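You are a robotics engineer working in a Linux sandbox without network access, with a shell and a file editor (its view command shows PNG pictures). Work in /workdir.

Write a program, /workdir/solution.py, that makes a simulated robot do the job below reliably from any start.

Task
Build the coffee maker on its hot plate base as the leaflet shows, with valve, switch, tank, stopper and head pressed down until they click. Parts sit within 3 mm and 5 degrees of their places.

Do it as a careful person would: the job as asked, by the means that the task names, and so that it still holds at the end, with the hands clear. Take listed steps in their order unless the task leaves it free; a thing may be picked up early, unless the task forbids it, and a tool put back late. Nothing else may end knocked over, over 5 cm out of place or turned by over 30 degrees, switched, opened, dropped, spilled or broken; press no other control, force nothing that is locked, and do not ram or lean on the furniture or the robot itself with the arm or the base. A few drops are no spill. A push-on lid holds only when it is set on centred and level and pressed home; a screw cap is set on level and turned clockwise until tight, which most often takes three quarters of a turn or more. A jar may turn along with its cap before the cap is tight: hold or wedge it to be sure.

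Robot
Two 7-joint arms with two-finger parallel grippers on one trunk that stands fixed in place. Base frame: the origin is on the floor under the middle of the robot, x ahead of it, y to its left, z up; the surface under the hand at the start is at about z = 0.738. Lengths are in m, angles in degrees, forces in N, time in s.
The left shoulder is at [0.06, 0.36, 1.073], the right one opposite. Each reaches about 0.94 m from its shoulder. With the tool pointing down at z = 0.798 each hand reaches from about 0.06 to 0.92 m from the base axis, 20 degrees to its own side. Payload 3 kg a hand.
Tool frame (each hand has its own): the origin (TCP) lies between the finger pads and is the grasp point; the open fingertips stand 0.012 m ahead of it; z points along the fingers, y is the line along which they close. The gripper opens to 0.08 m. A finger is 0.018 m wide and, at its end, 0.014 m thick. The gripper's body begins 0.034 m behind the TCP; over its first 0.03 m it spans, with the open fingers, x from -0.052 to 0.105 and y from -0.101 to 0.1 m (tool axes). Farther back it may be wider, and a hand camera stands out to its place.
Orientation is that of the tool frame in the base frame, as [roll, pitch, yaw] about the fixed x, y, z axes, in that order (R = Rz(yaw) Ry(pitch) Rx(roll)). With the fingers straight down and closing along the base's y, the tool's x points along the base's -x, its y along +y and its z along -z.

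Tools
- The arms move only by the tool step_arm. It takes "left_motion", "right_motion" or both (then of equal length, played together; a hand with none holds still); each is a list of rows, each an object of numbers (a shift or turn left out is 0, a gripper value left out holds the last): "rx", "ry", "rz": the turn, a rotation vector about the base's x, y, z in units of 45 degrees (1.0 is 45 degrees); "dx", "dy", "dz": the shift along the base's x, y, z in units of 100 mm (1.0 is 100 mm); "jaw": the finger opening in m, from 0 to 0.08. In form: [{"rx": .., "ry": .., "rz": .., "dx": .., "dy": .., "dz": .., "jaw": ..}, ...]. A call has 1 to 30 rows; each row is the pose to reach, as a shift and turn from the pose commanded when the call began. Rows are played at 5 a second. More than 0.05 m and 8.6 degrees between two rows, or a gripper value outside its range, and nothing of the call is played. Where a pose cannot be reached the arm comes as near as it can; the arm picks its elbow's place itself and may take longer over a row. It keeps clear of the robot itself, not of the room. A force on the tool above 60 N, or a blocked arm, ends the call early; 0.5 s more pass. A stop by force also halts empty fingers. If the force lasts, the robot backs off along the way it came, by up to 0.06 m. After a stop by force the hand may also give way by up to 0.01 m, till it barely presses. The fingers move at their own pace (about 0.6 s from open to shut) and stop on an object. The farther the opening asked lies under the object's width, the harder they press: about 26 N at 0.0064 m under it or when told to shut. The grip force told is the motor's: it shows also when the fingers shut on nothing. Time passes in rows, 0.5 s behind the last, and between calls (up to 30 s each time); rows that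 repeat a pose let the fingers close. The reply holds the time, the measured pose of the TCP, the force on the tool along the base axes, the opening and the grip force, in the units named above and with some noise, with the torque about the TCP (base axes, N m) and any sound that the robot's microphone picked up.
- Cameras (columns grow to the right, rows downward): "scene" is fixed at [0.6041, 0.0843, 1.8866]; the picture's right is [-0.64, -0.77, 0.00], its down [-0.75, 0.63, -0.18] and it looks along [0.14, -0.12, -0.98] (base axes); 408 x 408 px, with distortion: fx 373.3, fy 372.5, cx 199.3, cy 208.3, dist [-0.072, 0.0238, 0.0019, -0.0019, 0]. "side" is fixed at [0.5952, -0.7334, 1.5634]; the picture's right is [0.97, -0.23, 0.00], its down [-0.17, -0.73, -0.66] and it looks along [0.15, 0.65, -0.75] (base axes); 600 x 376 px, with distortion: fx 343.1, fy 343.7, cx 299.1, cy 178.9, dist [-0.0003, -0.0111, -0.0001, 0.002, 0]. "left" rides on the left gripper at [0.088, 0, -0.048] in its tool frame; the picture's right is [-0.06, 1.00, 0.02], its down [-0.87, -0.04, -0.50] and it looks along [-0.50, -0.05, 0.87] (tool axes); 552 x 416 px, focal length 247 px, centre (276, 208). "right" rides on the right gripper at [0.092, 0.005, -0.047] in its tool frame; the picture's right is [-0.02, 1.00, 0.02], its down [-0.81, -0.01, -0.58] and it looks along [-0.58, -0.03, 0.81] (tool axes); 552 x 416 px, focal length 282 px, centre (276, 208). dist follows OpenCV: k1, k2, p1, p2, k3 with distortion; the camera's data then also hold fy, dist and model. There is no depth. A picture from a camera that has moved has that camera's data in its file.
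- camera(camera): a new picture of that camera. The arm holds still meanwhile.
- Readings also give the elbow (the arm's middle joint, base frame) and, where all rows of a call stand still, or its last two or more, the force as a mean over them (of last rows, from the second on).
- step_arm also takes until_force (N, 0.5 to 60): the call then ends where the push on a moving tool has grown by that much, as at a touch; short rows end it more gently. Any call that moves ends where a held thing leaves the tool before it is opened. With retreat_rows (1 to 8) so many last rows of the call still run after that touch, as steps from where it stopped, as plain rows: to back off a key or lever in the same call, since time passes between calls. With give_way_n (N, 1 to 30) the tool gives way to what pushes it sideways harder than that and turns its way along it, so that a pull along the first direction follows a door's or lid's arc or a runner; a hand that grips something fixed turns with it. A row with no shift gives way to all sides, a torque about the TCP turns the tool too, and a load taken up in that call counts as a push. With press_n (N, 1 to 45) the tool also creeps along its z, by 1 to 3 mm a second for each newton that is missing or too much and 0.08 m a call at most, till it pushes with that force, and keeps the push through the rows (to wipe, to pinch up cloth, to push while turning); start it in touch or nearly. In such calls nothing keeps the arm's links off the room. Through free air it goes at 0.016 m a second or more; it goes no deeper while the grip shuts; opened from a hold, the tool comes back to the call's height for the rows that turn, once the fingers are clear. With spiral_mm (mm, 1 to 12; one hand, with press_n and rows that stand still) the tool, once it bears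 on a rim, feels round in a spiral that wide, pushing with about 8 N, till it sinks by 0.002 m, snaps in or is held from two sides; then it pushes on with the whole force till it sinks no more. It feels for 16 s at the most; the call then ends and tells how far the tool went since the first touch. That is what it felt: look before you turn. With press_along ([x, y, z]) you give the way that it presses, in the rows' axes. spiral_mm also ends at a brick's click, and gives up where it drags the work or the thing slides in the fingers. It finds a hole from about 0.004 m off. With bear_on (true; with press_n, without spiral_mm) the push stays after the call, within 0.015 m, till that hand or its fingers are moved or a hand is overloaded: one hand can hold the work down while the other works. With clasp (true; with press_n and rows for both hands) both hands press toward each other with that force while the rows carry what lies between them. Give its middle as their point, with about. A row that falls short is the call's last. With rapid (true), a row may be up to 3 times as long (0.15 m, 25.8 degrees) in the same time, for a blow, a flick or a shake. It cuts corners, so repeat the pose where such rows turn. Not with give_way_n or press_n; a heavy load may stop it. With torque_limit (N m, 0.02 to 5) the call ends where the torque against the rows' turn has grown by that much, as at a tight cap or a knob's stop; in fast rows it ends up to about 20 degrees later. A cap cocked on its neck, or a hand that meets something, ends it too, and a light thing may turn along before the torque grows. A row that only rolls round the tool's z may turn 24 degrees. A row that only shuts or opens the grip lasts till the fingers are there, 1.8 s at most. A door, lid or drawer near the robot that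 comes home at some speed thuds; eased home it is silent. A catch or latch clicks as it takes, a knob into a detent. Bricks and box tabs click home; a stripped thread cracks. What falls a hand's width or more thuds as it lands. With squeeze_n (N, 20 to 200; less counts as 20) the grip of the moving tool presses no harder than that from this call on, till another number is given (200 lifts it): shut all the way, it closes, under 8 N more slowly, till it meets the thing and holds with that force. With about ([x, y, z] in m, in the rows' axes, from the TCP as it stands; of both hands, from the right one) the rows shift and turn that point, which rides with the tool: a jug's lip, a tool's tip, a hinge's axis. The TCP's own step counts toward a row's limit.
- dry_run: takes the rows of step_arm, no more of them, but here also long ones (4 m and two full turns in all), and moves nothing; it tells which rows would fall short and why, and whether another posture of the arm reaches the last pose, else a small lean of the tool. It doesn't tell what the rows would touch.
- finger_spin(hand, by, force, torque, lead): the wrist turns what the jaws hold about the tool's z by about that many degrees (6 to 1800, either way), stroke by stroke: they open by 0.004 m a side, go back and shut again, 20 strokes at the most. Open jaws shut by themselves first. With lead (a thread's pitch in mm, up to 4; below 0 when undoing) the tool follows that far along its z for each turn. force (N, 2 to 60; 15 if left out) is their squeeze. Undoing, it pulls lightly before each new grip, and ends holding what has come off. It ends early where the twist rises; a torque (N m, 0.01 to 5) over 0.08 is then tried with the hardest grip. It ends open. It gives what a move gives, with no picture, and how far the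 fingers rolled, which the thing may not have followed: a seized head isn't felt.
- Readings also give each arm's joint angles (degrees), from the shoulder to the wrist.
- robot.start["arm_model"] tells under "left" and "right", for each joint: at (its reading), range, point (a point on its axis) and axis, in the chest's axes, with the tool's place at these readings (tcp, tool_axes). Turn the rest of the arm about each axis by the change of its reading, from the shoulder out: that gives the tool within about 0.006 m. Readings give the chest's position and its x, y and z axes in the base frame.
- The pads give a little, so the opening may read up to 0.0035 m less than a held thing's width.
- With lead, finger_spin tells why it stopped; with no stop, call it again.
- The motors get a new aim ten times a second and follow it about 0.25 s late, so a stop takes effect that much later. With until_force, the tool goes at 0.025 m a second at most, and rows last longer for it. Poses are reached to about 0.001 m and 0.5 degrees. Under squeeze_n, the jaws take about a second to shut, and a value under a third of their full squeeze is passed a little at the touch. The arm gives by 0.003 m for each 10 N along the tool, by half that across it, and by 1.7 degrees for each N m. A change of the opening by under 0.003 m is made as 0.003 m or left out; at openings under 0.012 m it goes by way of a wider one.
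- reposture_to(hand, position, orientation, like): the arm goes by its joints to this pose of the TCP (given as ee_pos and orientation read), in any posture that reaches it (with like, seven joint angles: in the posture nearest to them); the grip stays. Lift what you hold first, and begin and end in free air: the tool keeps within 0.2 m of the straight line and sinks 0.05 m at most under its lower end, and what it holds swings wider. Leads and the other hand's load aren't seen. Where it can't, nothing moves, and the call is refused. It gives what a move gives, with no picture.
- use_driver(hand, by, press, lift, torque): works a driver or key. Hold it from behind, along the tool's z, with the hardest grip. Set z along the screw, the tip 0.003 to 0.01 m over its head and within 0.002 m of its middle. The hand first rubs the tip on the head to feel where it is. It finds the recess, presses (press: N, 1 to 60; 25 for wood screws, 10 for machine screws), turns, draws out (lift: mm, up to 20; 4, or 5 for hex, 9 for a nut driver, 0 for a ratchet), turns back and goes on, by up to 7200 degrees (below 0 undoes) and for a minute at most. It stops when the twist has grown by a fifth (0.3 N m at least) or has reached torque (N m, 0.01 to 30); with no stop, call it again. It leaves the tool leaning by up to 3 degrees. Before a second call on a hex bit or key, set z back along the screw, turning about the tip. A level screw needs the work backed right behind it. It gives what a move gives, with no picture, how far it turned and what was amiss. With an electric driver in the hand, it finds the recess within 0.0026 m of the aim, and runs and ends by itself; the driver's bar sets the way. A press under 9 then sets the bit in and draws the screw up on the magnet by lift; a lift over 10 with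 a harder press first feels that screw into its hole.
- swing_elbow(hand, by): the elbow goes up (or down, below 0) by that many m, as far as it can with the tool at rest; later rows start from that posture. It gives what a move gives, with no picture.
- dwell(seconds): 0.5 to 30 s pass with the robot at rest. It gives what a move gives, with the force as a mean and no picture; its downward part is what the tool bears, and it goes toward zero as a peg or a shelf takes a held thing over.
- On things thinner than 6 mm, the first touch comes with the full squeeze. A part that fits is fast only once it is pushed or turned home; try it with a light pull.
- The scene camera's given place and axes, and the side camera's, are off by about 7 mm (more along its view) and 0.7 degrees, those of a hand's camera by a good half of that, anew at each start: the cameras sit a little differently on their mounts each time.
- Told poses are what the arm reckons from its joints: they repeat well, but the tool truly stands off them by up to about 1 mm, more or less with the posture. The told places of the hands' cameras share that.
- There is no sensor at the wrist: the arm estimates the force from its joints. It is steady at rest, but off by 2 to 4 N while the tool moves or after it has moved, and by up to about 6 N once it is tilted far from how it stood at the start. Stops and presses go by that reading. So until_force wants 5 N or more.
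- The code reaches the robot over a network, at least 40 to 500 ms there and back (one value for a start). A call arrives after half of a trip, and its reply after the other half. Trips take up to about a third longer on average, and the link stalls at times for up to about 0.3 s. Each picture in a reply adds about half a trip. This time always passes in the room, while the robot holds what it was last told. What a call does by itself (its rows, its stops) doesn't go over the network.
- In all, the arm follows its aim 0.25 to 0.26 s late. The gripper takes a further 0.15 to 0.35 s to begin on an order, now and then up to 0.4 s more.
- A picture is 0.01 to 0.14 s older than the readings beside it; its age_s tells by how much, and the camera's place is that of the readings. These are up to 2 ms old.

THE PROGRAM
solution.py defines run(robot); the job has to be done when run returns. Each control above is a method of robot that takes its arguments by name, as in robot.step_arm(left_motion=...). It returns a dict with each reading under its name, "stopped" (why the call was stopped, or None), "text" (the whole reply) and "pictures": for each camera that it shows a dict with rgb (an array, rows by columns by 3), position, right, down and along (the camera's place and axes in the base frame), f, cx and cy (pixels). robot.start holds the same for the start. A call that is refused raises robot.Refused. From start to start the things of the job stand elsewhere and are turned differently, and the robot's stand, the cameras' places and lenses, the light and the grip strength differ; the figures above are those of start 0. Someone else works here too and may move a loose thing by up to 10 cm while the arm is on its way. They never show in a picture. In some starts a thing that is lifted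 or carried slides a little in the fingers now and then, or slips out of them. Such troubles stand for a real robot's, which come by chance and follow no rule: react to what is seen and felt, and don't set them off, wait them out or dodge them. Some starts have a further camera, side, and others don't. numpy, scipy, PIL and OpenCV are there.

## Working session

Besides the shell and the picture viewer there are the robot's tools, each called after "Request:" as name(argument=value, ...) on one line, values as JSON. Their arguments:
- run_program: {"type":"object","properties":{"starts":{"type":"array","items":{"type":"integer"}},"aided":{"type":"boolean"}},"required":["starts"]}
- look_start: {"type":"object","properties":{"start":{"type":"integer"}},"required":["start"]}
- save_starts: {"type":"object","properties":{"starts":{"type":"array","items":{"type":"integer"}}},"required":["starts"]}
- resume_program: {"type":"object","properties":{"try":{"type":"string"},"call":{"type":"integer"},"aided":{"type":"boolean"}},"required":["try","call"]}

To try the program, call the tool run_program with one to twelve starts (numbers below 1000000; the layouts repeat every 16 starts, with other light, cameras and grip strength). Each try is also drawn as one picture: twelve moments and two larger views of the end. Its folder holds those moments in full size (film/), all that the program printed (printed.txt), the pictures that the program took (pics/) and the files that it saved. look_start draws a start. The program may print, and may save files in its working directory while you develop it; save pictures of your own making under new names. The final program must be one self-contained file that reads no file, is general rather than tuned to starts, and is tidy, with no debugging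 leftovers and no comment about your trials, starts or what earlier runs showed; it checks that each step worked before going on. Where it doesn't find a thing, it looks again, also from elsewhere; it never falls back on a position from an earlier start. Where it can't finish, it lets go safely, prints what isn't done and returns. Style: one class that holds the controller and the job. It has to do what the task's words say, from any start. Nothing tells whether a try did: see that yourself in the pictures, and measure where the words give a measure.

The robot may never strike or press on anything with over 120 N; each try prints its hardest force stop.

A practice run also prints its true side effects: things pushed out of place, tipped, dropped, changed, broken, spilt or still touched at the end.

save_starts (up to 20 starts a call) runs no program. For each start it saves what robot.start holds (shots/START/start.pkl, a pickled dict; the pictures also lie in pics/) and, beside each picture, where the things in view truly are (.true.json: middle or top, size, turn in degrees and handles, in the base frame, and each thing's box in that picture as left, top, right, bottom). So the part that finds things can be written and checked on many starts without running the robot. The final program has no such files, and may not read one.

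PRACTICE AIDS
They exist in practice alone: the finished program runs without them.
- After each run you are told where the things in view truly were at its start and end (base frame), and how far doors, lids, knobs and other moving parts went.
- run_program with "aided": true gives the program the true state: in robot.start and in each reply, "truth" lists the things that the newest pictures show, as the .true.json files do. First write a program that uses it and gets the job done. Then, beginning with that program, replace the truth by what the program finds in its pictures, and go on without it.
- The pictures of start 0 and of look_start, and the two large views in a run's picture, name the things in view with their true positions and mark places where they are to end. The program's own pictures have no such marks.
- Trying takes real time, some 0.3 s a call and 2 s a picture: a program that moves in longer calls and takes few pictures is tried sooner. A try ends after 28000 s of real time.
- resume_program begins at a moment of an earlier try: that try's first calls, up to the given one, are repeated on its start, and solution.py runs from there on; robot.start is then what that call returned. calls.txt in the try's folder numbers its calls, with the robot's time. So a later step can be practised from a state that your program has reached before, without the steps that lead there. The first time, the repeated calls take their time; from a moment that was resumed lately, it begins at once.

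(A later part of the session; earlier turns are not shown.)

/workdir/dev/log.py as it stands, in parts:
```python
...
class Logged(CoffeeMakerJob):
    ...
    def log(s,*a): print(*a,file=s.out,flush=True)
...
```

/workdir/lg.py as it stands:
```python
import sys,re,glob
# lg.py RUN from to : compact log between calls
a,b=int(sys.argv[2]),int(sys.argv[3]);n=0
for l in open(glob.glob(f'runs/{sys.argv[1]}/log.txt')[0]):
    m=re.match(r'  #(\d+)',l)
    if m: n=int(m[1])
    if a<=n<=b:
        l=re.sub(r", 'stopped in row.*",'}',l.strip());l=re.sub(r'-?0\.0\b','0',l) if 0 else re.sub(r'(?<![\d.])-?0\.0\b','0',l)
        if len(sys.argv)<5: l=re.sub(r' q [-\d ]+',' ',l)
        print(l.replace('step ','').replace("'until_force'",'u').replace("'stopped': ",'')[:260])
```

```bash
cd /workdir && cat > ih.py <<'E'
import sys,re,glob,numpy as np
# in-hand error (true - believed) at first 'over' per pick, if notable
for d in sorted(glob.glob(f'runs/{sys.argv[1]}*')):
    cur=None
    for l in open(d+'/log.txt'):
        w=l.split()
        if l.startswith('>') and w[2]=='pick': cur=None if ' to ' in l else w[3]+'@'+w[1];G=[]
        elif cur and w[0]=='check_grip': G.append(l)
        elif cur and w[0]=='over':
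            a,b=[np.array(x.split(),float) for x in re.findall(r'\[(.*?)\]',l)];e=b[:3]-a[:3]
            if np.hypot(*e[:2])>1.7 or abs(e[2]-.5)>1.3 or b[3]>1: print(d[5:],cur,e.round(1),'tilt',b[3],*[g.split()[2] for g in G[-2:]],G[-1][G[-1].index('['):].strip())
            cur=None
E
python3 ih.py 015; python3 lg.py 015_start100 94 135 | grep -v "cam\|check_grip\|^over" | cut -c1-130 | sed 's/ w13.*g[0-9]*//' | head -60
```

```text
015_start100 switch@51 [ 2.  -1.7 -0.3] tilt 0.0 0.82 0.87 [-0.8 0.0 0.8 -0.0 3.7 -0.1]
015_start100 valve@77 [-0.6  0.4  0.9] tilt 3.0 1.00 1.00 [0.3 0.0 -0.2 0.0 0.2 -0.0]
015_start100 valve@123 [-1.7  0.7 -9.9] tilt 4.0 0.16 0.32 [2.6 0.1 8.9 -0.3 6.4 0.2]
015_start100 tank@201 [-2.2  0.2 -0.5] tilt 2.0 0.99 0.99 [0.2 0.0 -0.1 0.0 -0.1 -0.2]
015_start100 stopper@322 [-2.   0.4 -0.4] tilt 0.0 0.81 0.85 [-0.8 0.0 1.2 -0.0 -0.3 0.0]
015_start100 mesh@411 [-1.6  0.6  1.1] tilt 1.0 0.95 0.95 [0.2 0.0 -0.1 -0.0 0.4 0.0]
015_start101 switch@32 [ 1.   2.3 -0.8] tilt 0.0 0.85 0.88 [2.2 -0.1 -1.5 0.3 7.5 -0.2]
015_start101 valve@64 [-0.6  1.   0.4] tilt 4.0 1.00 1.00 [0.9 0.0 -0.6 0.0 0.5 0.0]
015_start101 stopper@224 [-0.6 -0.2 -1.6] tilt 0.0 0.82 0.85 [-1.0 -0.0 1.0 -0.1 0.9 0.0]
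015_start101 head@253 [  0.3   0.5 -21.7] tilt 0.0 0.00 0.01 [0.3 -0.0 0.7 -0.0 -1.4 0.0]
015_start102 switch@32 [ 0.3 -1.2  0.4] tilt 4.0 1.00 1.00 [-0.2 -0.0 0.1 -0.0 0.4 0.0]
015_start103 switch@32 [0.8 2.5 0.3] tilt 1.0 0.90 0.92 [-0.3 0.0 0.0 0.1 2.0 -0.1]
015_start103 jug@162 [-1.5  0.1 -1.7] tilt 2.0 0.78 0.80 [-0.1 -0.0 0.7 0.1 -0.2 -0.1]
015_start103 stopper@190 [-1.7  0.4  0.7] tilt 1.0 0.83 0.83 [-0.5 0.0 0.5 -0.1 0.2 0.0]
015_start103 mesh@316 [-1.9  0.4 -0.3] tilt 0.0 0.87 0.88 [0.1 -0.0 0.6 -0.2 0.4 -0.0]
015_start103 arm@341 [ 1.8  0.  -0.2] tilt 1.0 0.83 1.00 [2.7 0.2 -1.4 -0.2 2.6 0.5]
#94 l 3 [0.2 -0.3 -4.0] {u: 8} -> [680.3 91.6 818.9] F [-0.3 -1.4 1.3] w12.5 g60 
#95 l 3 [0 0.1 -2.6] {u: 8} -> [680.3 91.6 816.4] F [-1.3 -1.9 1.3] w12.5 g60 
#96 l 3 [0 0.1 -2.6] {u: 8} -> [680.1 91.4 813.5] F [0.8 -2.3 1.0] w12.5 g60 
#97 l 16 [0 0 -25.4] {u: 6} -> [680.2 91.4 808.6] F [-0.5 -1.9 1.3] w12.5 g60 {'TOUCH'}
#98 l 14 [0 0 -20.5] {u: 6} -> [680.2 91.4 808.6] F [-0.5 -1.8 1.3] w12.5 g60 {'TOUCH'}
down [0.2 -0.2 12.5 -0.1 0.1 0.3] true [-0.2 1.1 13.3 3.0 0]
#99 l 3 [0 0 0] {'press_n': 10, 'spiral_mm': 3, 'press_along': [0, 0, -1]} -> [679.8 92.3 801.5] F [-0.8 -1.2 8.3] w12.5 g60 {'it 
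#100 l 10 [0 0 -13.4] {u: 6} -> [679.8 92.3 801.5] F [0.4 -1.5 0.7] w12.5 g60 {'TOUCH'}
down [-0.6 -0.1 5.4 0.5 -0.1 0] true [-0.4 0.1 6.3 3.0 0]
#101 l 6 [-1.2 -0.3 7.0]  -> [679.0 92.2 807.3] F [-0.3 -1.8 -2.8] w12.5 g60 
#102 l 13 [0 0 -19.3] {u: 6} -> [678.8 92.0 801.8] F [0.4 -1.9 0.5] w12.5 g60 {'TOUCH'}
#103 l 10 [0 0 -13.8] {u: 6} -> [678.8 92.0 801.8] F [0.6 -2.3 0.8] w12.5 g60 {'TOUCH'}
down [-0.6 0.1 5.8 0.4 -0.1 0] true [-0.4 0.1 6.3 1.0 0]
#104 l 6 [2.5 0.5 6.8]  -> [681.3 92.6 807.6] F [-0.7 -2.7 -1.1] w12.5 g60 
#105 l 13 [0 0 -19.5] {u: 6} -> [681.2 92.4 802.1] F [-0.9 -2.3 1.0] w12.5 g60 {'TOUCH'}
#106 l 11 [0 0 -14.0] {u: 6} -> [681.1 92.4 802.1] F [-0.5 -2.5 1.2] w12.5 g60 {'TOUCH'}
down [-0.5 0 6.0 0.6 0 -0.1] true [-0.4 0.1 6.3 4.0 0]
#107 l 6 [-3.7 -0.8 6.3]  -> [677.8 91.8 807.5] F [-0.6 -3.1 -2.5] w12.5 g60 
#108 l 13 [0 0 -19.6] {u: 6} -> [677.3 91.9 802.2] F [0.1 -0.5 1.2] w12.5 g60 {'TOUCH'}
#109 l 11 [0 0 -14.3] {u: 6} -> [677.3 91.9 802.2] F [0.4 -1.0 1.2] w12.5 g60 {'TOUCH'}
down [-0.8 -0.2 6.3 0.2 -0.1 0.1] true [0.4 -1.1 7.3 3.0 0]
#110 l 6 [5.0 1.1 6.3]  -> [682.4 93.2 807.8] F [-0.3 -1.0 -2.5] w12.5 g60 
#111 l 13 [0 0 -19.8] {u: 6} -> [682.6 92.3 804.1] F [-0.2 -1.6 -2.2] w12.5 g60 {'TOUCH'}
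#112 l 12 [0 0 -16.1] {u: 6} -> [682.2 92.3 802.9] F [-1.4 -1.6 1.3] w12.5 g60 {'TOUCH'}
#113 l 11 [0 0 -14.9] {u: 6} -> [682.2 92.3 802.8] F [-0.6 -2.0 0.8] w12.5 g59 {'TOUCH'}
down [-0.2 -0.3 6.8 0.6 0 -0.1] true [0.8 0.9 7.3 4.0 0]
#114 l 6 [-2.5 -0.5 5.8]  -> [680.0 92.3 807.2] F [-0.3 -2.3 -2.1] w12.5 g60 
#115 l 13 [0 0 -19.1] {u: 6} -> [680.0 92.9 802.8] F [0 -0.1 0.6] w12.5 g60 {'TOUCH'}
#116 l 11 [0 0 -14.7] {u: 6} -> [680.0 93.0 802.8] F [0.4 -0.4 0.9] w12.5 g60 {'TOUCH'}
down [-1.1 0.1 6.7 0.2 -0.4 0] true [-0.4 0.1 7.3 0 0]
#117 l 3 [0 0 0]  -> [680.0 93.0 802.8] F [0.3 -0.3 1.0] w12.5 g60 
#118 l 3 [0 0 0]  -> [679.8 91.7 802.9] F [-0.8 -1.5 0.5] w23.5 g0 
#119 l 8 [0 0 50.0]  -> [680.1 92.0 852.8] F [-0.3 -0.4 -1.4] w23.5 g0 
#120 l 5 [-1.5 -10.7 59.6]  -> [678.3 80.9 912.1] F [0.5 -1.1 -0.6] w79.6 g0 
#122 l 8 [12.4 72.0 0.2]  -> [690.8 153.4 912.0] F [0.2 -2.1 -0.1] w79.6 g0 
sight_machine base 0.82 737 [-0.5 0.6 0 0 0 0.5]
review valve 0.99 112 [0.5 1.1 -0.3 0.2 0.2 0]
review valve 0.71 108 [-0.2 1.5 2.5 -0.7 0.2 0]
> 123 review valve [-0.5 1.2 6.4 0.4 -0.2 -0.6] true [-0.4 0.1 7.3 0 0] False
> 123 pick valve left 9 [0 0 27.4 0 0 90.0]
#124 l 8 [-9.0 -60.7 -51.9]  -> [682.2 92.5 861.0] F [-0.5 -1.3 0.3] w23.1 g0 
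sight_part valve 1.00 63 [-0.4 -0.4 0 0 0 0]
#126 l 6 [-0.4 0.3 -32.0]  -> [681.3 93.4 828.4] F [0.7 -1.3 1.2] w23.1 g0 
sight_part valve 1.00 69 [0 -0.5 0 0 0 0]
#128 l 3 [-0.5 -0.1 -4.0]  -> [681.7 93.2 824.9] F [0 -0.5 1.2] w23.1 g0 
#129 l 8 [0 0 -21.5] {u: 8} -> [681.4 93.4 803.2] F [-0.2 -3.1 0.9] w23.1 g0 
#130 l 3 [-0.5 -0.3 -2.4] {u: 8} -> [680.6 92.2 800.6] F [0.9 -2.3 1.4] w23.1 g0 
#131 l 3 [0 0 0]  -> [680.7 92.2 800.8] F [1.1 -2.4 1.7] w12.8 g60 
#132 l 8 [0 0 60.0]  -> [680.1 93.1 860.4] F [-0.5 -1.6 -5.4] w12.8 g60 
#134 l 6 [0.2 -0.6 -22.0]  -> [680.5 91.9 838.7] F [-0.6 -1.6 -1.6] w12.8 g60 
sight_machine base 0.09 286 [0 -0.1 0 0 0 -0.1]
> 135 TROUBLE valve the base is not where it was
```

```bash
cd /workdir && wc -l src/*.py && cat src/a_shapes.py src/a2_consts.py
```

```text
   86 src/a2_consts.py
  132 src/a_shapes.py
  338 src/b_vision.py
  117 src/c_search.py
  332 src/d_motion.py
  383 src/e_job.py
   16 src/survey0.py
 1404 total
"""Builds the coffee maker on its hot plate base with two arms and their hand cameras.

Every part is a small model of coloured solids.  The models are searched for and fitted to the
edges in the pictures, and they also serve to plan grasps that are in reach and touch nothing else.
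Inside the program lengths are in mm and angles in degrees; a pose is a 4 x 4 matrix.
"""
from itertools import product
from types import SimpleNamespace as Record

import cv2
import numpy as np
from numpy.linalg import inv
from scipy.spatial import ConvexHull
from scipy.spatial.transform import Rotation

COLOURS = {
    'table': (125, 142, 130), 'unknown': (0, 0, 0), 'black': (42, 42, 42), 'hole': (8, 8, 8),
    'grey': (68, 70, 76), 'copper': (172, 85, 45), 'red': (170, 25, 35), 'blue': (35, 100, 185),
    'cream': (185, 185, 165), 'white': (195, 195, 190), 'yellow': (110, 85, 5),
    'steel': (125, 142, 130), 'silver': (130, 132, 135), 'clear': (119, 138, 150),
    'gap': (85, 92, 85), 'navy': (20, 55, 135),
}

# How the main colours look against the table: log brightness, red / green, blue / green; and their spread.
TINTS = {
    'black': ((-1.05, 0.05, 0.04), (0.7, 0.09, 0.06)), 'grey': ((-0.38, 0.075, 0.07), (0.38, 0.035, 0.045)),
    'copper': ((-0.27, 0.6, -0.3), (0.3, 0.22, 0.22)), 'red': ((-0.43, 1.05, -0.05), (0.35, 0.3, 0.2)),
    'cream': ((0.3, 0.11, 0.0), (0.35, 0.045, 0.05)), 'white': ((0.45, 0.1, 0.04), (0.2, 0.045, 0.05)),
    'yellow': ((-0.85, 0.32, -0.68), (0.45, 0.18, 0.28)), 'clear': ((-0.09, -0.04, 0.115), (0.3, 0.06, 0.05)),
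    'blue': ((-0.1, -0.28, 0.43), (0.28, 0.16, 0.15)), 'navy': ((-0.7, -0.45, 0.65), (0.45, 0.28, 0.28)),
    'paper': ((0, 0.11, 0.02), (1.2, 0.06, 0.06)), 'table': ((0, 0, 0), (0.35, 0.035, 0.035)),
}

# Solids are ('box', colour, x range, y range, z range[, corner radius]),
# ('frame', colour, x range, y range, z range, wall) and ('lathe', colour, (x, y), [(r, z), ...]).
# The machine's x runs from the tank to the hot plate; the first solid has the part's main colour.
SHAPES = {
    'base': [
        ('box', 'black', (-105.3, 105.3), (-73.2, 73.2), (0, 32.6), 8.3),
        ('frame', 'black', (-102.7, -31.6), (-63.8, 63.8), (32.6, 39.7), 2.3),
        ('lathe', 'black', (39.2, 0), [(49.3, 32.6), (49.3, 37.2), (44.7, 37.2), (44.7, 32.6)]),
        ('lathe', 'grey', (39.2, 0), [(0, 35.9), (44.7, 35.9)]),
        ('lathe', 'copper', (-67.3, 0), [(5.1, 33.1), (8.3, 33.1)]),
        ('lathe', 'hole', (-67.3, 0), [(0, 33.1), (5.1, 33.1)]),
        ('lathe', 'copper', (-67.3, -35.2), [(6.1, 33.1), (9.3, 33.1)]),
        ('lathe', 'hole', (-67.3, -35.2), [(0, 33.1), (6.1, 33.1)]),
        ('box', 'hole', (73.4, 94.2), (-63.3, -48.1), (30, 32.7)),
    ],
    'switch': [
        ('box', 'red', (-9.3, 9.3), (-6.2, 6.2), (19.3, 26.1), 3),
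        ('box', 'red', (-7.7, 7.7), (-4.8, 4.8), (26.1, 27.8)),
        ('box', 'black', (-11.6, 11.6), (-8.7, 8.7), (15.8, 19.3)),
        ('box', 'black', (-9.6, 9.6), (-6.6, 6.6), (0, 15.8)),
    ],
    'valve': [
        ('lathe', 'blue', (0, 0), [(0, 0), (5.8, 0), (5.8, 15), (7, 15), (7, 30.2), (5.1, 32.9), (0, 32.9)]),
    ],
    'tube': [
        ('lathe', 'copper', (0, 0), [(0, 0), (4.8, 0), (4.8, 201), (0, 201)]),
    ],
    'tank': [
        ('frame', 'clear', (-32.1, 32.1), (-60.4, 60.4), (0, 155.8), 2.3),
        ('box', 'clear', (-32.1, 32.1), (-60.4, 60.4), (0, 2.2)),
        ('lathe', 'gap', (0, 0), [(0, 2.4), (6.4, 2.4)]),
        ('lathe', 'gap', (0, -35.2), [(0, 2.4), (8.4, 2.4)]),
        *[('box', 'white', (-19.5, 19.5), (-60.7, -60), (z, z + 10.4)) for z in (33.2, 60.6, 87.9, 115.3)],
    ],
    'jug': [
        ('lathe', 'black', (0, 0), [(37.9, 79.5), (37.9, 92.4), (33.2, 92.4), (33.2, 79.4)]),
        ('box', 'black', (36.1, 79.5), (-7.9, 7.9), (78.7, 90.3)),
        ('box', 'black', (70.5, 83.9), (-8.8, 8.8), (25, 87.3), 4.7),
        ('lathe', 'steel', (0, 0), [(0, 0), (44, 0), (44, 60), (37.9, 79.5)]),
        ('lathe', 'silver', (0, 0), [(0, 2), (42, 2), (42, 60), (36, 79.5)]),
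    ],
    'stopper': [
        ('lathe', 'black', (0, 0), [(0, 0), (31.8, 0), (31.8, 7.2), (38.1, 7.2), (38.1, 9.4), (35.7, 10.9), (0, 10.9)]),
        ('lathe', 'grey', (0, 0), [(11, 10.9), (11, 22.5), (0, 22.5)]),
    ],
    'head': [
        ('frame', 'black', (-99.1, 99.1), (-62.5, 62.5), (7.5, 46.3), 2.2),
        ('frame', 'black', (-96, -38), (-57, 57), (0, 10.8), 3.5),
        ('frame', 'black', (-97, 97), (-59.5, 59.5), (7.5, 10.8), 8),
        ('frame', 'black', (-18, 98), (-59, 59), (7.5, 10.8), 11.5),
        ('box', 'black', (-42.5, -17), (-58, 58), (7.5, 10.8)),
        ('lathe', 'black', (40.5, 0), [(49.2, 7.5), (49.2, 0), (45.9, 0), (45.9, 10.8), (57.5, 10.8)]),
        ('box', 'black', (-26.5, -20), (-10.7, 10.7), (10.8, 30.5)),
        ('box', 'black', (-26.5, -20), (-10.7, -7.5), (30.5, 40)),
        ('box', 'black', (-26.5, -20), (7.5, 10.7), (30.5, 40)),
        ('box', 'steel', (-94, 94), (-62.9, -62), (17.3, 38.5)),
        ('box', 'black', (-8, 6), (-49, -35), (7.5, 10.8)),
        ('box', 'black', (-8, 6), (35, 49), (7.5, 10.8)),
        ('box', 'black', (76, 90), (-49, -35), (7.5, 10.8)),
        ('box', 'black', (76, 90), (35, 49), (7.5, 10.8)),
    ],
    'cone': [
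        ('lathe', 'grey', (0, 0), [(0, 0), (23.5, 0), (45.1, 31.1), (45.1, 42.7), (51.8, 42.7), (51.8, 45.5),
                                   (45.1, 45.5), (45.1, 56.3), (42, 56.3), (42, 31), (21.5, 2.5), (0, 2.5)]),
    ],
    'mesh': [
        ('lathe', 'yellow', (0, 0), [(21.9, 2), (40.5, 31.4), (40.5, 47.6)]),
        ('lathe', 'yellow', (0, 0), [(36.9, 47.6), (36.9, 28.7), (19.9, 2.5)]),
        ('lathe', 'black', (0, 0), [(40.5, 47.6), (40.5, 52.5), (36.9, 52.5), (36.9, 47.6)]),
        ('lathe', 'black', (0, 0), [(0, 0), (21.9, 0), (21.9, 2), (19.9, 2.5), (0, 2.5)]),
        ('box', 'black', (-37.6, 37.6), (-3.8, 3.8), (40.3, 52.5)),
    ],
    'arm': [
        ('box', 'white', (-52, 45), (-6.2, 6.2), (4.5, 13.6)),
        ('lathe', 'white', (-56, 0), [(0, 0), (8.3, 0), (8.3, 14.7), (0, 14.7)]),
        ('lathe', 'white', (50.8, 0), [(0, 2), (13.2, 2), (13.2, 13.1), (12, 14.7), (0, 14.7)]),
    ],
    'cover': [
        ('box', 'black', (-99.2, 99.2), (-62.6, 62.6), (6.9, 9.1), 3.8),
        ('box', 'black', (-95.3, 95.3), (-59, 59), (0, 6.9), 3.8),
        ('box', 'unknown', (-28, 28), (-5.9, 5.9), (9.1, 25.3), 4),
        ('box', 'silver', (-28, 28), (-5.9, 5.9), (25.3, 25.8), 4),
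    ],
    'valve stand': [('box', 'cream', (-29, 29), (-19, 19), (0, 15.8))],
    'tube stand': [('box', 'cream', (-29, 29), (-19, 19), (0, 43.8))],
    'finger': [
        ('box', 'unknown', (-10.5, 10.5), (-1, 15.5), (-11, 11.5)),
        ('box', 'unknown', (-11.5, 11.5), (4, 22), (-20, -9)),
        ('box', 'unknown', (-12.5, 12.5), (6, 28), (-45, -18)),
    ],
    'palm': [
        ('box', 'unknown', (-22, 22), (-102, 102), (-50, -34)),
        ('box', 'unknown', (-32, 32), (-104, 104), (-125, -50)),
        ('box', 'unknown', (-53, -20), (-20, 20), (-90, -43)),
        ('box', 'unknown', (66, 114), (-22, 22), (-90, -42)),
        ('box', 'unknown', (20, 80), (-14, 14), (-108, -66)),
        ('box', 'unknown', (-60, 60), (-60, 60), (-260, -108)),
    ],
}

# The parts in the leaflet's order.  Each sits on another one, at a place in that one's frame, and is
# guided over the last `entry` mm of its way down; the last `lip` mm are a close fit.
# A grip is (x, y, lowest height of the fingers, turn of the closing line from the part's y, width,
# greatest lean of the hand, cost); a ROUGH one serves only to shift the part on the table.
# A part that clicks has a `push`: (height, turn, opening) for the fingertips to press on it.
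ROUGH = 50
RIM = [(np.cos(a), np.sin(a), np.degrees(a) - 90) for a in np.radians([45, 70, 95, 120, 145, 215, 240, 265, 290, 315])]
PARTS = {
    'switch': Record(on='base', at=(83.8, -55.7, 16.8), entry=16, round=False, lip=16, push=(27.8, 0, 0),
                     grips=[(0, 0, 19.8, 0, 12.4, 10, 0), (0, 0, 19.8, 90, 18.6, 10, 1)]),
    'valve': Record(on='base', at=(-67.3, -35.2, 17.8), entry=15.5, round=True, lip=15.5, push=(32.9, 0, 0),
                    grips=[(0, 0, 17, 0, 14, 20, 0)]),
    'tube': Record(on='base', at=(-67.3, 0, 17.7), entry=15.5, round=True, lip=15.5, push=None,
                   grips=[(0, 0, 165, 0, 9.6, 60, 0)]),
    'tank': Record(on='base', at=(-67.3, 0, 33.1), entry=186, round=False, lip=6.8, push=(155.8, 90, 52),
                   grips=[(0, y, z, 90, 64.2, 40, abs(y) / 30 + (z - 132) / 8)
                          for y in (0, -30, 30, -38, 38) for z in (132, 140)]),
    'jug': Record(on='base', at=(39.3, 0, 36.2), entry=4, round=False, lip=0, push=None,
                  grips=[(52, 0, 71, 0, 15.8, 40, 0)] + [(35.5 * x, 35.5 * y, 80.5, a, 4.7, 35, 4) for x, y, a in RIM]),
    'stopper': Record(on='jug', at=(0, 0, 85.6), entry=7.2, round=True, lip=7, push=(22.5, 0, 0),
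                      grips=[(0, 0, 11.6, 0, 22, 30, 0)]),
    'head': Record(on='tank', at=(66.4, 0, 147.8), entry=8, round=False, lip=8, push=(46.3, 0, 0),
                   grips=[(-23.3, 0, 12.5, 90, 6.5, 40, 0), (-23.3, 0, 20, 90, 6.5, 40, 2)]
                   + [(x, y, 24, 90, 2.2, 45, ROUGH) for x in (-98, 98) for y in (-25, 0, 25)]
                   + [(0, y, 24, 0, 2.2, 40, ROUGH) for y in (-61.4, 61.4)]),
    'cone': Record(on='head', at=(40.5, 0, -30.9), entry=42, round=True, lip=0, push=None,
                   grips=[(0, 43.5, 46.3, 0, 3.1, 40, 0)]),
    'mesh': Record(on='cone', at=(0, 0, 3.7), entry=53, round=False, lip=0, push=None,
                   grips=[(0, 0, 37, 0, 7.6, 40, 0)] + [(38.7 * x, 38.7 * y, 38, a, 3.6, 40, ROUGH) for x, y, a in RIM]),
    'arm': Record(on='head', at=(-10.4, 0, 26.4), entry=11.5, round=False, lip=0, push=None,
                  grips=[(-32, 0, 1.5, 0, 12.4, 30, 0), (8, 0, 1.5, 0, 12.4, 40, ROUGH)]),
    'cover': Record(on='head', at=(0, 0, 39.4), entry=7, round=False, lip=7, push=None,
                    grips=[(0, 0, 10.5, 0, 11.8, 30, 0)]),
}
TWOFOLD = 'switch', 'mesh', 'cover'  # these look the same after half a turn
ON_TUBE = {'tank': 0, 'arm': -56}  # where along its x a part goes over the tube
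SOCKET_TO_SADDLE = 44
SEARCH_ORDER = ['cover', 'tank', 'stopper', 'cone', 'mesh', 'tube', 'valve', 'switch', 'arm', 'head', 'jug']

# Where the right hand goes to look over the bench: x, y, z, twist and lean.  The left one mirrors it.
SURVEY = [(680, -220, 1050, -70, 0), (600, -340, 1080, 0, 15), (620, -80, 1030, 0, 10),
          (700, -140, 1030, 90, 0), (700, -60, 1030, 175, -20), (760, -340, 1060, 175, -25)]

TABLE, UNKNOWN = 0, 1
OPPONENT = np.array([[0.3, 0.45, 0.25], [1.0, -1.0, 0.0], [-0.6, -0.6, 1.2]])
PALETTE = np.array(list(COLOURS.values())) @ OPPONENT.T
BLOOM = 0.22  # pixels by which a bright area spreads over a dark one
TABLE_HEIGHT = 738.0  # roughly, till it is measured
CELL = 3.0  # of the grid on which things are searched for
BENCH = (500, 1020), (-620, 740)
BACK_OF_BENCH = (760, 1200), (-700, 780)
STAND_FLOOR = 2.8  # how high over the table a part stands in its stand
FOUND = 0.45  # the share of a thing's edges that has to be seen
HOME = 4.0  # a part that comes this near to its seat has gone in
TRIES = 8
SIDES = {'left': 1, 'right': -1}
DOWN = np.diag([-1.0, 1.0, -1.0, 1.0])
UP = np.array([0.0, 0.0, 1.0])
TIP = 11.3  # from the TCP to the fingertips
PAD_EDGES = [((8.05, 9.94, -3.4), (8.05, 9.94, 6.6)), ((-7.4, 8.56, -4.95), (6.6, 8.56, -4.95)),
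             ((-8.95, 1.5, -4.93), (-8.95, 6.5, -4.93)), ((8.05, 7, 10.85), (8.05, 0.5, 10.85))]
UPPER_ARM, FOREARM, FOREARM_BEND, WRIST_OFFSET, HAND_LENGTH = 326.6, 392.7, 12.1, 88.0, 207.0
REST_JOINTS = [0, -20, 0, 135, 0, 65, 0]


class CoffeeMakerJob:
    def __init__(self, robot):
        self.robot = robot
        self.reply = robot.start
        chest = np.asarray(robot.start['chest position'])
        self.shoulders = {hand: 1000 * (chest + robot.start['arm_model'][hand]['point'][0]) for hand in SIDES}
        self.mounts = {hand: np.eye(4) for hand in SIDES}
        self.aims = {hand: self.tool(hand) for hand in SIDES}
        self.brackets = {}
        self.table = TABLE_HEIGHT
        self.poses = {}
        self.backdrop = np.zeros((1, 3))
        self.built = ['base']
        self.lost = {}
        self.failed_grips = []
        self.room = None
        self.held = None
        self.clicked = False
        self.set_scale(1.0)
```

```bash
cd /workdir && cat src/b_vision.py
```

```text
    # ------------------------------------------------------------------ geometry

    @staticmethod
    def shift(x=0.0, y=0.0, z=0.0):
        pose = np.eye(4)
        pose[:3, 3] = x, y, z
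        return pose

    @staticmethod
    def turn(x=0.0, y=0.0, z=0.0):
        pose = np.eye(4)
        pose[:3, :3] = cv2.Rodrigues(np.radians([x, y, z]).astype(float))[0]
        return pose

    @staticmethod
    def apply(pose, points):
        return np.asarray(points, float) @ pose[:3, :3].T + pose[:3, 3]

    @staticmethod
    def rotation(pose):
        return Rotation.from_matrix(pose[:3, :3]).as_rotvec(degrees=True)

    @staticmethod
    def yaw(pose):
        return np.degrees(np.arctan2(pose[1, 0], pose[0, 0]))

    @staticmethod
    def tilt(pose):
        return np.degrees(np.arccos(np.clip(pose[2, 2], -1, 1)))

    @staticmethod
    def unit(vectors):
        return vectors / (np.linalg.norm(vectors, axis=-1, keepdims=True) + 1e-12)

    # ------------------------------------------------------------------ models

    @staticmethod
    def primitives(solids):
        """Splits solids into boxes (colour, low, high) and cone bands (colour, x, y, r0, z0, r1, z1)."""
        boxes, bands = [], []
        for kind, colour, *size in solids:
            colour = list(COLOURS).index(colour)
            if kind == 'lathe':
                bands += [(colour, *size[0], *a, *b) for a, b in zip(size[1], size[1][1:])]
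                continue
            (x0, x1), (y0, y1), (z0, z1) = size[:3]
            w = size[3] if len(size) > 3 else 0
            spans = [(x0, x1, y0, y1)]
            if kind == 'frame':
                spans = [(x0, x1, y0, y0 + w), (x0, x1, y1 - w, y1),
                         (x0, x0 + w, y0 + w, y1 - w), (x1 - w, x1, y0 + w, y1 - w)]
            elif w:
                spans = [(x0, x1, y0 + w, y1 - w), (x0 + w, x1 - w, y0, y1)]
                for x, y in product((x0 + w, x1 - w), (y0 + w, y1 - w)):
                    bands += [(colour, x, y, w, z0, w, z1), (colour, x, y, w, z1, 0, z1)]
            boxes += [(colour, a, c, z0, b, d, z1) for a, b, c, d in spans]
        return np.array(boxes, float).reshape(-1, 7), np.array(bands, float).reshape(-1, 7)

    @staticmethod
    def spread(length, gap):
        """Fractions that divide a length into pieces of about the given size."""
        count = max(1, int(length / gap + 0.537))
        return (np.arange(count) + 0.5) / count

    def build_model(self, solids, scale=1.0):
        """A model holds its primitives, samples along their edges and a cloud on their surface."""
        boxes, bands = self.primitives(solids)
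        boxes[:, 1:] *= scale
        bands[:, 1:] *= scale
        edges, cloud = [], []
        for index, (colour, *corners) in enumerate(boxes):
            low, high = np.reshape(corners, (2, 3))
            for axis, pick in product(range(3), product((0, 1), repeat=2)):
                along = self.spread(high[axis] - low[axis], 1.0)
                at = np.tile(np.insert(np.array(pick, float), axis, 0), (len(along), 1))
                at[:, axis] = along
                edges.append(np.c_[low + at * (high - low), np.tile([*np.eye(3)[axis], index], (len(at), 1))])
            grid = np.array(list(product(*[np.linspace(0, 1, int(s / 5) + 2) for s in high - low])))
            grid = grid[((grid == 0) | (grid == 1)).any(1)]
            cloud.append(np.c_[low + grid * (high - low), np.full(len(grid), colour)])
        for index, (colour, x, y, r0, z0, r1, z1) in enumerate(bands, len(boxes)):
            for r, z in ((r0, z0), (r1, z1)):
                a = 2 * np.pi * self.spread(2 * np.pi * r, 1.0)
                edges.append(np.c_[x + r * np.cos(a), y + r * np.sin(a), z + 0 * a,
                                   -np.sin(a), np.cos(a), 0 * a, index + 0 * a])
            for r, z in np.linspace((r0, z0), (r1, z1), int(np.hypot(r1 - r0, z1 - z0) / 5) + 2):
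                a = 2 * np.pi * self.spread(2 * np.pi * r, 4.0)
                cloud.append(np.c_[x + r * np.cos(a), y + r * np.sin(a), z + 0 * a, colour + 0 * a])
        cloud = np.vstack(cloud)
        low, high = cloud[:, :3].min(0), cloud[:, :3].max(0)
        return Record(boxes=boxes, bands=bands, edges=np.vstack(edges), cloud=cloud[:, :3], low=low, high=high,
                      colours=np.r_[boxes[:, 0], bands[:, 0]].astype(int), main=solids[0][1],
                      body=cloud[cloud[:, 3] == list(COLOURS).index(solids[0][1]), :3],
                      centre=(low + high) / 2, radius=np.linalg.norm(high - low) / 2)

    def set_scale(self, scale):
        self.scale = scale
        self.models = {name: self.build_model(solids, 1.0 if name in ('finger', 'palm') else scale)
                       for name, solids in SHAPES.items()}

    @staticmethod
    def hit_boxes(low, high, origin, rays):
        """The distance along each ray to each box; infinite where it misses."""
        near, far = -np.inf, np.inf
        for axis in range(3):
            slope = 1 / (rays[:, axis, None] + 1e-12)
            a, b = (low[:, axis] - origin[axis]) * slope, (high[:, axis] - origin[axis]) * slope
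            near, far = np.maximum(near, np.minimum(a, b)), np.minimum(far, np.maximum(a, b))
        return np.where((near <= far) & (far > 0), near, np.inf)

    @staticmethod
    def hit_bands(bands, origin, rays):
        _, x, y, r0, z0, r1, z1 = bands.T
        dx, dy, dz = rays.T[:, :, None]
        ox, oy, oz = origin[0] - x, origin[1] - y, origin[2]
        flat = np.abs(z1 - z0) < 0.01
        slope = np.where(flat, 0, r1 - r0) / np.where(flat, 1, z1 - z0)
        radius = r0 + slope * (oz - z0)
        a = dx * dx + dy * dy - (slope * dz) ** 2 + 1e-12
        b = ox * dx + oy * dy - radius * slope * dz
        square = b * b - a * (ox * ox + oy * oy - radius ** 2)
        root = np.sqrt(np.maximum(square, 0))
        t = (z0 - oz) / (dz + 1e-12)
        r = np.hypot(ox + t * dx, oy + t * dy)
        best = np.where(flat & (t > 0) & ((r - r0) * (r - r1) <= 0), t, np.inf)
        for t in ((-b - root) / a, (-b + root) / a):
            z = oz + t * dz
            best = np.where(~flat & (square > 0) & (t > 0) & (t < best) & ((z - z0) * (z - z1) <= 0), t, best)
        return best

    def cast(self, things, origin, rays):
        """For each ray the colour that it meets, and which primitive of the first thing (else -1)."""
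        depth = np.where(rays[:, 2] < 0, (self.table - 1 - origin[2]) / (rays[:, 2] - 1e-12), np.inf)
        colour = np.where(depth < 3000, TABLE, UNKNOWN)
        depth = np.full(len(rays), np.inf)
        primitive = np.full(len(rays), -1)
        for number, (name, pose) in enumerate(things):
            model = self.models[name]
            start, local = (origin - pose[:3, 3]) @ pose[:3, :3], rays @ pose[:3, :3]
            near = np.flatnonzero(self.hit_boxes(model.low[None] - 1, model.high[None] + 1, start, local)[:, 0] < depth)
            if not len(near):
                continue
            hits = np.c_[self.hit_boxes(model.boxes[:, 1:4], model.boxes[:, 4:], start, local[near]),
                         self.hit_bands(model.bands, start, local[near])]
            first, distance = hits.argmin(1), hits.min(1)
            closer = distance < depth[near]
            near, first = near[closer], first[closer]
            depth[near], colour[near] = distance[closer], model.colours[first]
            primitive[near] = first if number == 0 else -1
        return colour, primitive

    def edge_samples(self, model, eye):
        """The model's fixed edges and the outlines of its round faces as seen from a point."""
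        samples = [model.edges]
        for index, (_, x, y, r0, z0, r1, z1) in enumerate(model.bands, len(model.boxes)):
            if abs(z1 - z0) < 1:
                continue
            cosine = (r0 + (r1 - r0) / (z1 - z0) * (eye[2] - z0)) / (np.hypot(eye[0] - x, eye[1] - y) + 1e-9)
            for side in (-1, 1) if abs(cosine) < 1 else ():
                a = np.arctan2(eye[1] - y, eye[0] - x) + side * np.arccos(cosine)
                p, q = (np.array([x + r * np.cos(a), y + r * np.sin(a), z]) for r, z in ((r0, z0), (r1, z1)))
                along = self.spread(np.linalg.norm(q - p), 1.0)[:, None]
                samples.append(np.c_[p + along * (q - p), np.tile([*self.unit(q - p), index], (len(along), 1))])
        return np.vstack(samples)

    # ------------------------------------------------------------------ pictures

    def make_view(self, camera, data):
        told = self.shift(*np.asarray(data['position']) * 1000)
        told[:3, :3] = Rotation.from_matrix(np.array([data['right'], data['down'], data['along']]).T).as_matrix()
        tools = {hand: self.tool(hand) for hand in SIDES}
        self.brackets.setdefault(camera, []).append(inv(told) @ tools[camera])
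        tools[camera] = told @ np.median(self.brackets[camera], axis=0)
        hands = []
        for hand, tool in tools.items():
            half = self.width(hand) / 2
            hands += [('finger', tool @ self.turn(z=a) @ self.shift(y=half)) for a in (0, 180)]
            hands += [('palm', tool)] if hand != camera else []
        if self.held:
            hands.append((self.held.name, tools[self.held.hand] @ self.held.pose))
        return Record(camera=camera, told=told, f=data['f'], centre=np.array([data['cx'], data['cy']]) - 0.5,
                      rgb=np.asarray(data['rgb'])[..., :3].astype(np.float32), hands=hands, tool=tools[camera],
                      opening=self.width(camera), tints=None)

    def eye(self, view):
        return view.told @ self.mounts[view.camera]

    def project(self, view, points):
        """Pixel positions of points, and whether they lie in the picture."""
        local = self.apply(inv(self.eye(view)), points)
        pixels = local[..., :2] / np.maximum(local[..., 2:], 1.0) * view.f + view.centre
        return pixels, (local[..., 2] > 25) & (np.abs(pixels - view.centre) < view.centre - 4).all(-1)

    def rays(self, view, pixels):
        return self.unit(np.c_[(pixels - view.centre) / view.f, np.ones(len(pixels))]) @ self.eye(view)[:3, :3].T

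    @staticmethod
    def sample(image, pixels):
        pixels = np.clip(pixels, -10, 2000).astype(np.float32)
        return cv2.remap(image, pixels[..., 0], pixels[..., 1], cv2.INTER_LINEAR, borderMode=cv2.BORDER_REPLICATE)

    def expected_edges(self, view, name, poses, gap=2.5):
        """Points of a thing at which the view should show a change of colour, with normal and change."""
        model, pose, origin = self.models[name], poses[name], self.eye(view)[:3, 3]
        samples = self.edge_samples(model, (origin - pose[:3, 3]) @ pose[:3, :3])
        distance = np.linalg.norm(self.apply(pose, model.centre) - origin)
        gap *= np.clip(model.radius / 50, 0.5, 1.6)
        ids = np.arange(0, len(samples), max(1, round(gap * distance / view.f)))
        points = self.apply(pose, samples[ids, :3])
        pixels, keep = self.project(view, points)
        tangent = self.project(view, points + samples[ids, 3:6] @ pose[:3, :3].T)[0] - pixels
        normals = self.unit(tangent)[:, ::-1] * (1, -1)
        keep &= np.linalg.norm(tangent, axis=1) > 0.2 * view.f / distance
        things = [(name, pose)] + [item for item in [*poses.items(), *view.hands] if item[0] != name]

        def sides(offset):
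            probes = np.r_[pixels[keep] - offset * normals[keep], pixels[keep] + offset * normals[keep]]
            return (a.reshape(2, -1) for a in self.cast(things, origin, self.rays(view, probes)))

        colours, primitive = sides(0.2)
        change = PALETTE[colours[1]] - PALETTE[colours[0]]
        real = ((primitive == samples[ids[keep], 6]).any(0) & (colours != UNKNOWN).all(0)
                & (np.linalg.norm(change, axis=1) > 18))
        keep[keep] = real
        clean = (next(sides(1.3)) == colours[:, real]).all(0)
        keep[keep] = clean
        return Record(ids=ids[keep], points=points[keep], normals=normals[keep], change=change[real][clean])

    def find_edges(self, view, pixels, edges, span):
        """How far along its normal each expected edge is found (pixels), and how distinct it is (0 to 1)."""
        steps = np.arange(-np.ceil(span) - 1.5, np.ceil(span) + 1.6, 0.5)
        line = pixels[:, None] + steps[:, None] * edges.normals[:, None]
        tangent = (edges.normals[:, ::-1] * (1, -1))[:, None]
        strip = sum(self.sample(view.rgb, line + k * tangent) for k in (-1.1, 0, 1.1)) / 3
        slopes = (strip[:, 4:] + strip[:, 3:-1] - strip[:, 1:-3] - strip[:, :-4]) @ OPPONENT.T
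        way = self.unit(edges.change)
        # Where only the hue is expected to change, a step in brightness counts either way.
        slope = np.einsum('nsc,nc->ns', slopes, way) + 0.7 * np.abs(slopes[..., 0]) * (np.abs(way[:, :1]) < 0.12)
        before, peak, after = slope[:, :-2], slope[:, 1:-1], slope[:, 2:]
        size = np.maximum(peak, 0) / np.linalg.norm(edges.change, axis=1)[:, None]
        rating = np.where((peak >= before) & (peak > after), size, 0) * np.exp(-(steps[3:-3] / span) ** 2)
        at = np.arange(len(pixels)), rating.argmax(1)
        bend = np.minimum(before[at] - 2 * peak[at] + after[at], -1e-6)
        offset = steps[3:-3][at[1]] + np.clip(0.25 * (before[at] - after[at]) / bend, -0.5, 0.5)
        offset += BLOOM * way[:, 0]
        distinct = np.clip(np.minimum(size[at] / 0.25, (peak[at] - 5) / 7), 0, 1)
        return offset, distinct * (rating[at] > 0)

    def match(self, view, points, edges, span):
        """Finds edges near the given points, with the pixels that they move by per mm and per change of mount."""
        offset, distinct = self.find_edges(view, self.project(view, points)[0], edges, span)
        local = self.apply(inv(self.eye(view)), points)
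        pull = np.c_[edges.normals, -(edges.normals * local[:, :2]).sum(1) / local[:, 2]] * view.f / local[:, 2:]
        blur = np.hypot(0.5, 0.3 * view.f / local[:, 2])
        weight = distinct / blur ** 2 / (1 + len(points) / 12)
        return Record(offset=offset, distinct=distinct, blur=blur, weight=weight, pull=pull @ self.eye(view)[:3, :3].T,
                      mount=-np.c_[pull, np.radians(np.cross(local, pull))])

    @staticmethod
    def solve(rows, matches, span, slack, total):
        """One robust least-squares step, and the share of the edges that agree with it."""
        rows, step = np.vstack(rows), np.zeros(len(slack))
        offsets, distinct, blur, weights = np.hstack([(m.offset, m.distinct, m.blur, m.weight) for m in matches])
        for width in (span, span / 2, span / 3):
            weighted = rows.T * (weights / (1 + ((offsets - rows @ step) / np.maximum(width, 1.5 * blur)) ** 2) ** 2)
            step = np.linalg.solve(weighted @ rows + np.diag(slack ** -2), weighted @ offsets - total / slack ** 2)
        return step, float(np.mean(distinct * (np.abs(offsets - rows @ step) < 2 * blur)))

    def fit(self, guess, views, slack, frame=None, spans=(7, 4, 2.5)):
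        """Moves the guessed things as one body till their edges lie on those in the views.

        slack tells how far (mm, degrees) they may be off along and about the axes of the frame.
        The score is the share of the expected edges that is there.
        """
        first = next(iter(guess))
        frame = self.shift(*guess[first][:3, 3]) if frame is None else frame
        total, poses, axes = np.zeros(6), dict(guess), frame[:3, :3]
        score = count = 0
        for span in spans:
            scene = {**self.poses, **poses}
            sets = [(view, self.expected_edges(view, name, scene)) for view in views for name in poses]
            sets = [(view, edges) for view, edges in sets if len(edges.points)]
            count = sum(len(edges.points) for _, edges in sets)
            if count < 8:
                return Record(poses=poses, pose=poses[first], score=0.0, count=count)
            for _ in range(4):
                pivot = frame[:3, 3] + axes @ total[:3]
                matches = [self.match(view, edges.points, edges, span) for view, edges in sets]
                rows = [np.c_[match.pull @ axes, np.radians(np.cross(edges.points - pivot, match.pull)) @ axes]
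                        for match, (_, edges) in zip(matches, sets)]
                step, score = self.solve(rows, matches, span, np.add(slack, 1e-4), total)
                total += step
                change = self.shift(*pivot + axes @ step[:3]) @ self.turn(*axes @ step[3:]) @ self.shift(*-pivot)
                poses = {name: change @ pose for name, pose in poses.items()}
                for _, edges in sets:
                    edges.points = self.apply(change, edges.points)
        return Record(poses=poses, pose=poses[first], score=score, count=count)

    def pad_edges(self, view):
        """The edges of the dark finger pads, which show how the camera sits on the hand."""
        points, normals = [], []
        for side, ends in product((1, -1), PAD_EDGES):
            line = self.apply(view.tool, (np.linspace(*ends, 5) + (0, view.opening / 2, 0)) * (1, side, 1))
            pixels = self.project(view, line)[0]
            points += list(line)
            normals += [side * self.unit(pixels[-1] - pixels[0])[::-1] * (1, -1)] * len(line)
        return Record(points=np.array(points), normals=np.array(normals), change=np.tile([-100, 0, 0], (len(points), 1)))

    def calibrate(self, views, names, spans):
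        """Fits the cameras' mounts, the table's height and the parts' size, along with the parts' places."""
        slack = np.r_[np.tile([4, 4, 5, 0.4, 0.4, 0.4], 2), 8, 0.03, np.tile([5, 5, 3], len(names))]
        total, score = np.zeros(len(slack)), 0
        for span in spans:
            rows, matches = [], []
            for view, name in product(views, [None] + names):
                edges = self.expected_edges(view, name, self.poses) if name else self.pad_edges(view)
                if not len(edges.points):
                    continue
                match = self.match(view, edges.points, edges, span)
                row = np.zeros((len(edges.points), len(slack)))
                row[:, :12] = np.hstack([match.mount * (hand == view.camera) for hand in SIDES])
                if name:
                    lever, at = edges.points - self.poses[name][:3, 3], 14 + 3 * names.index(name)
                    row[:, 12], row[:, 13] = match.pull[:, 2], (match.pull * lever).sum(1)
                    row[:, at:at + 3] = np.c_[match.pull[:, :2], np.radians(np.cross(lever, match.pull)[:, 2])]
                rows.append(row)
                matches.append(match)
            step, score = self.solve(rows, matches, span, slack, total)
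            total += step
            for hand, change in zip(SIDES, step[:12].reshape(2, 6)):
                self.mounts[hand] = self.mounts[hand] @ self.shift(*change[:3]) @ self.turn(*change[3:])
            self.table += step[12]
            self.set_scale(self.scale * (1 + step[13]))
            self.poses = {name: self.shift(z=step[12]) @ pose for name, pose in self.poses.items()}
            for name, (x, y, turn) in zip(names, step[14:].reshape(-1, 3)):
                self.poses[name] = self.shift(x, y) @ self.poses[name] @ self.turn(z=turn)
        return score
```

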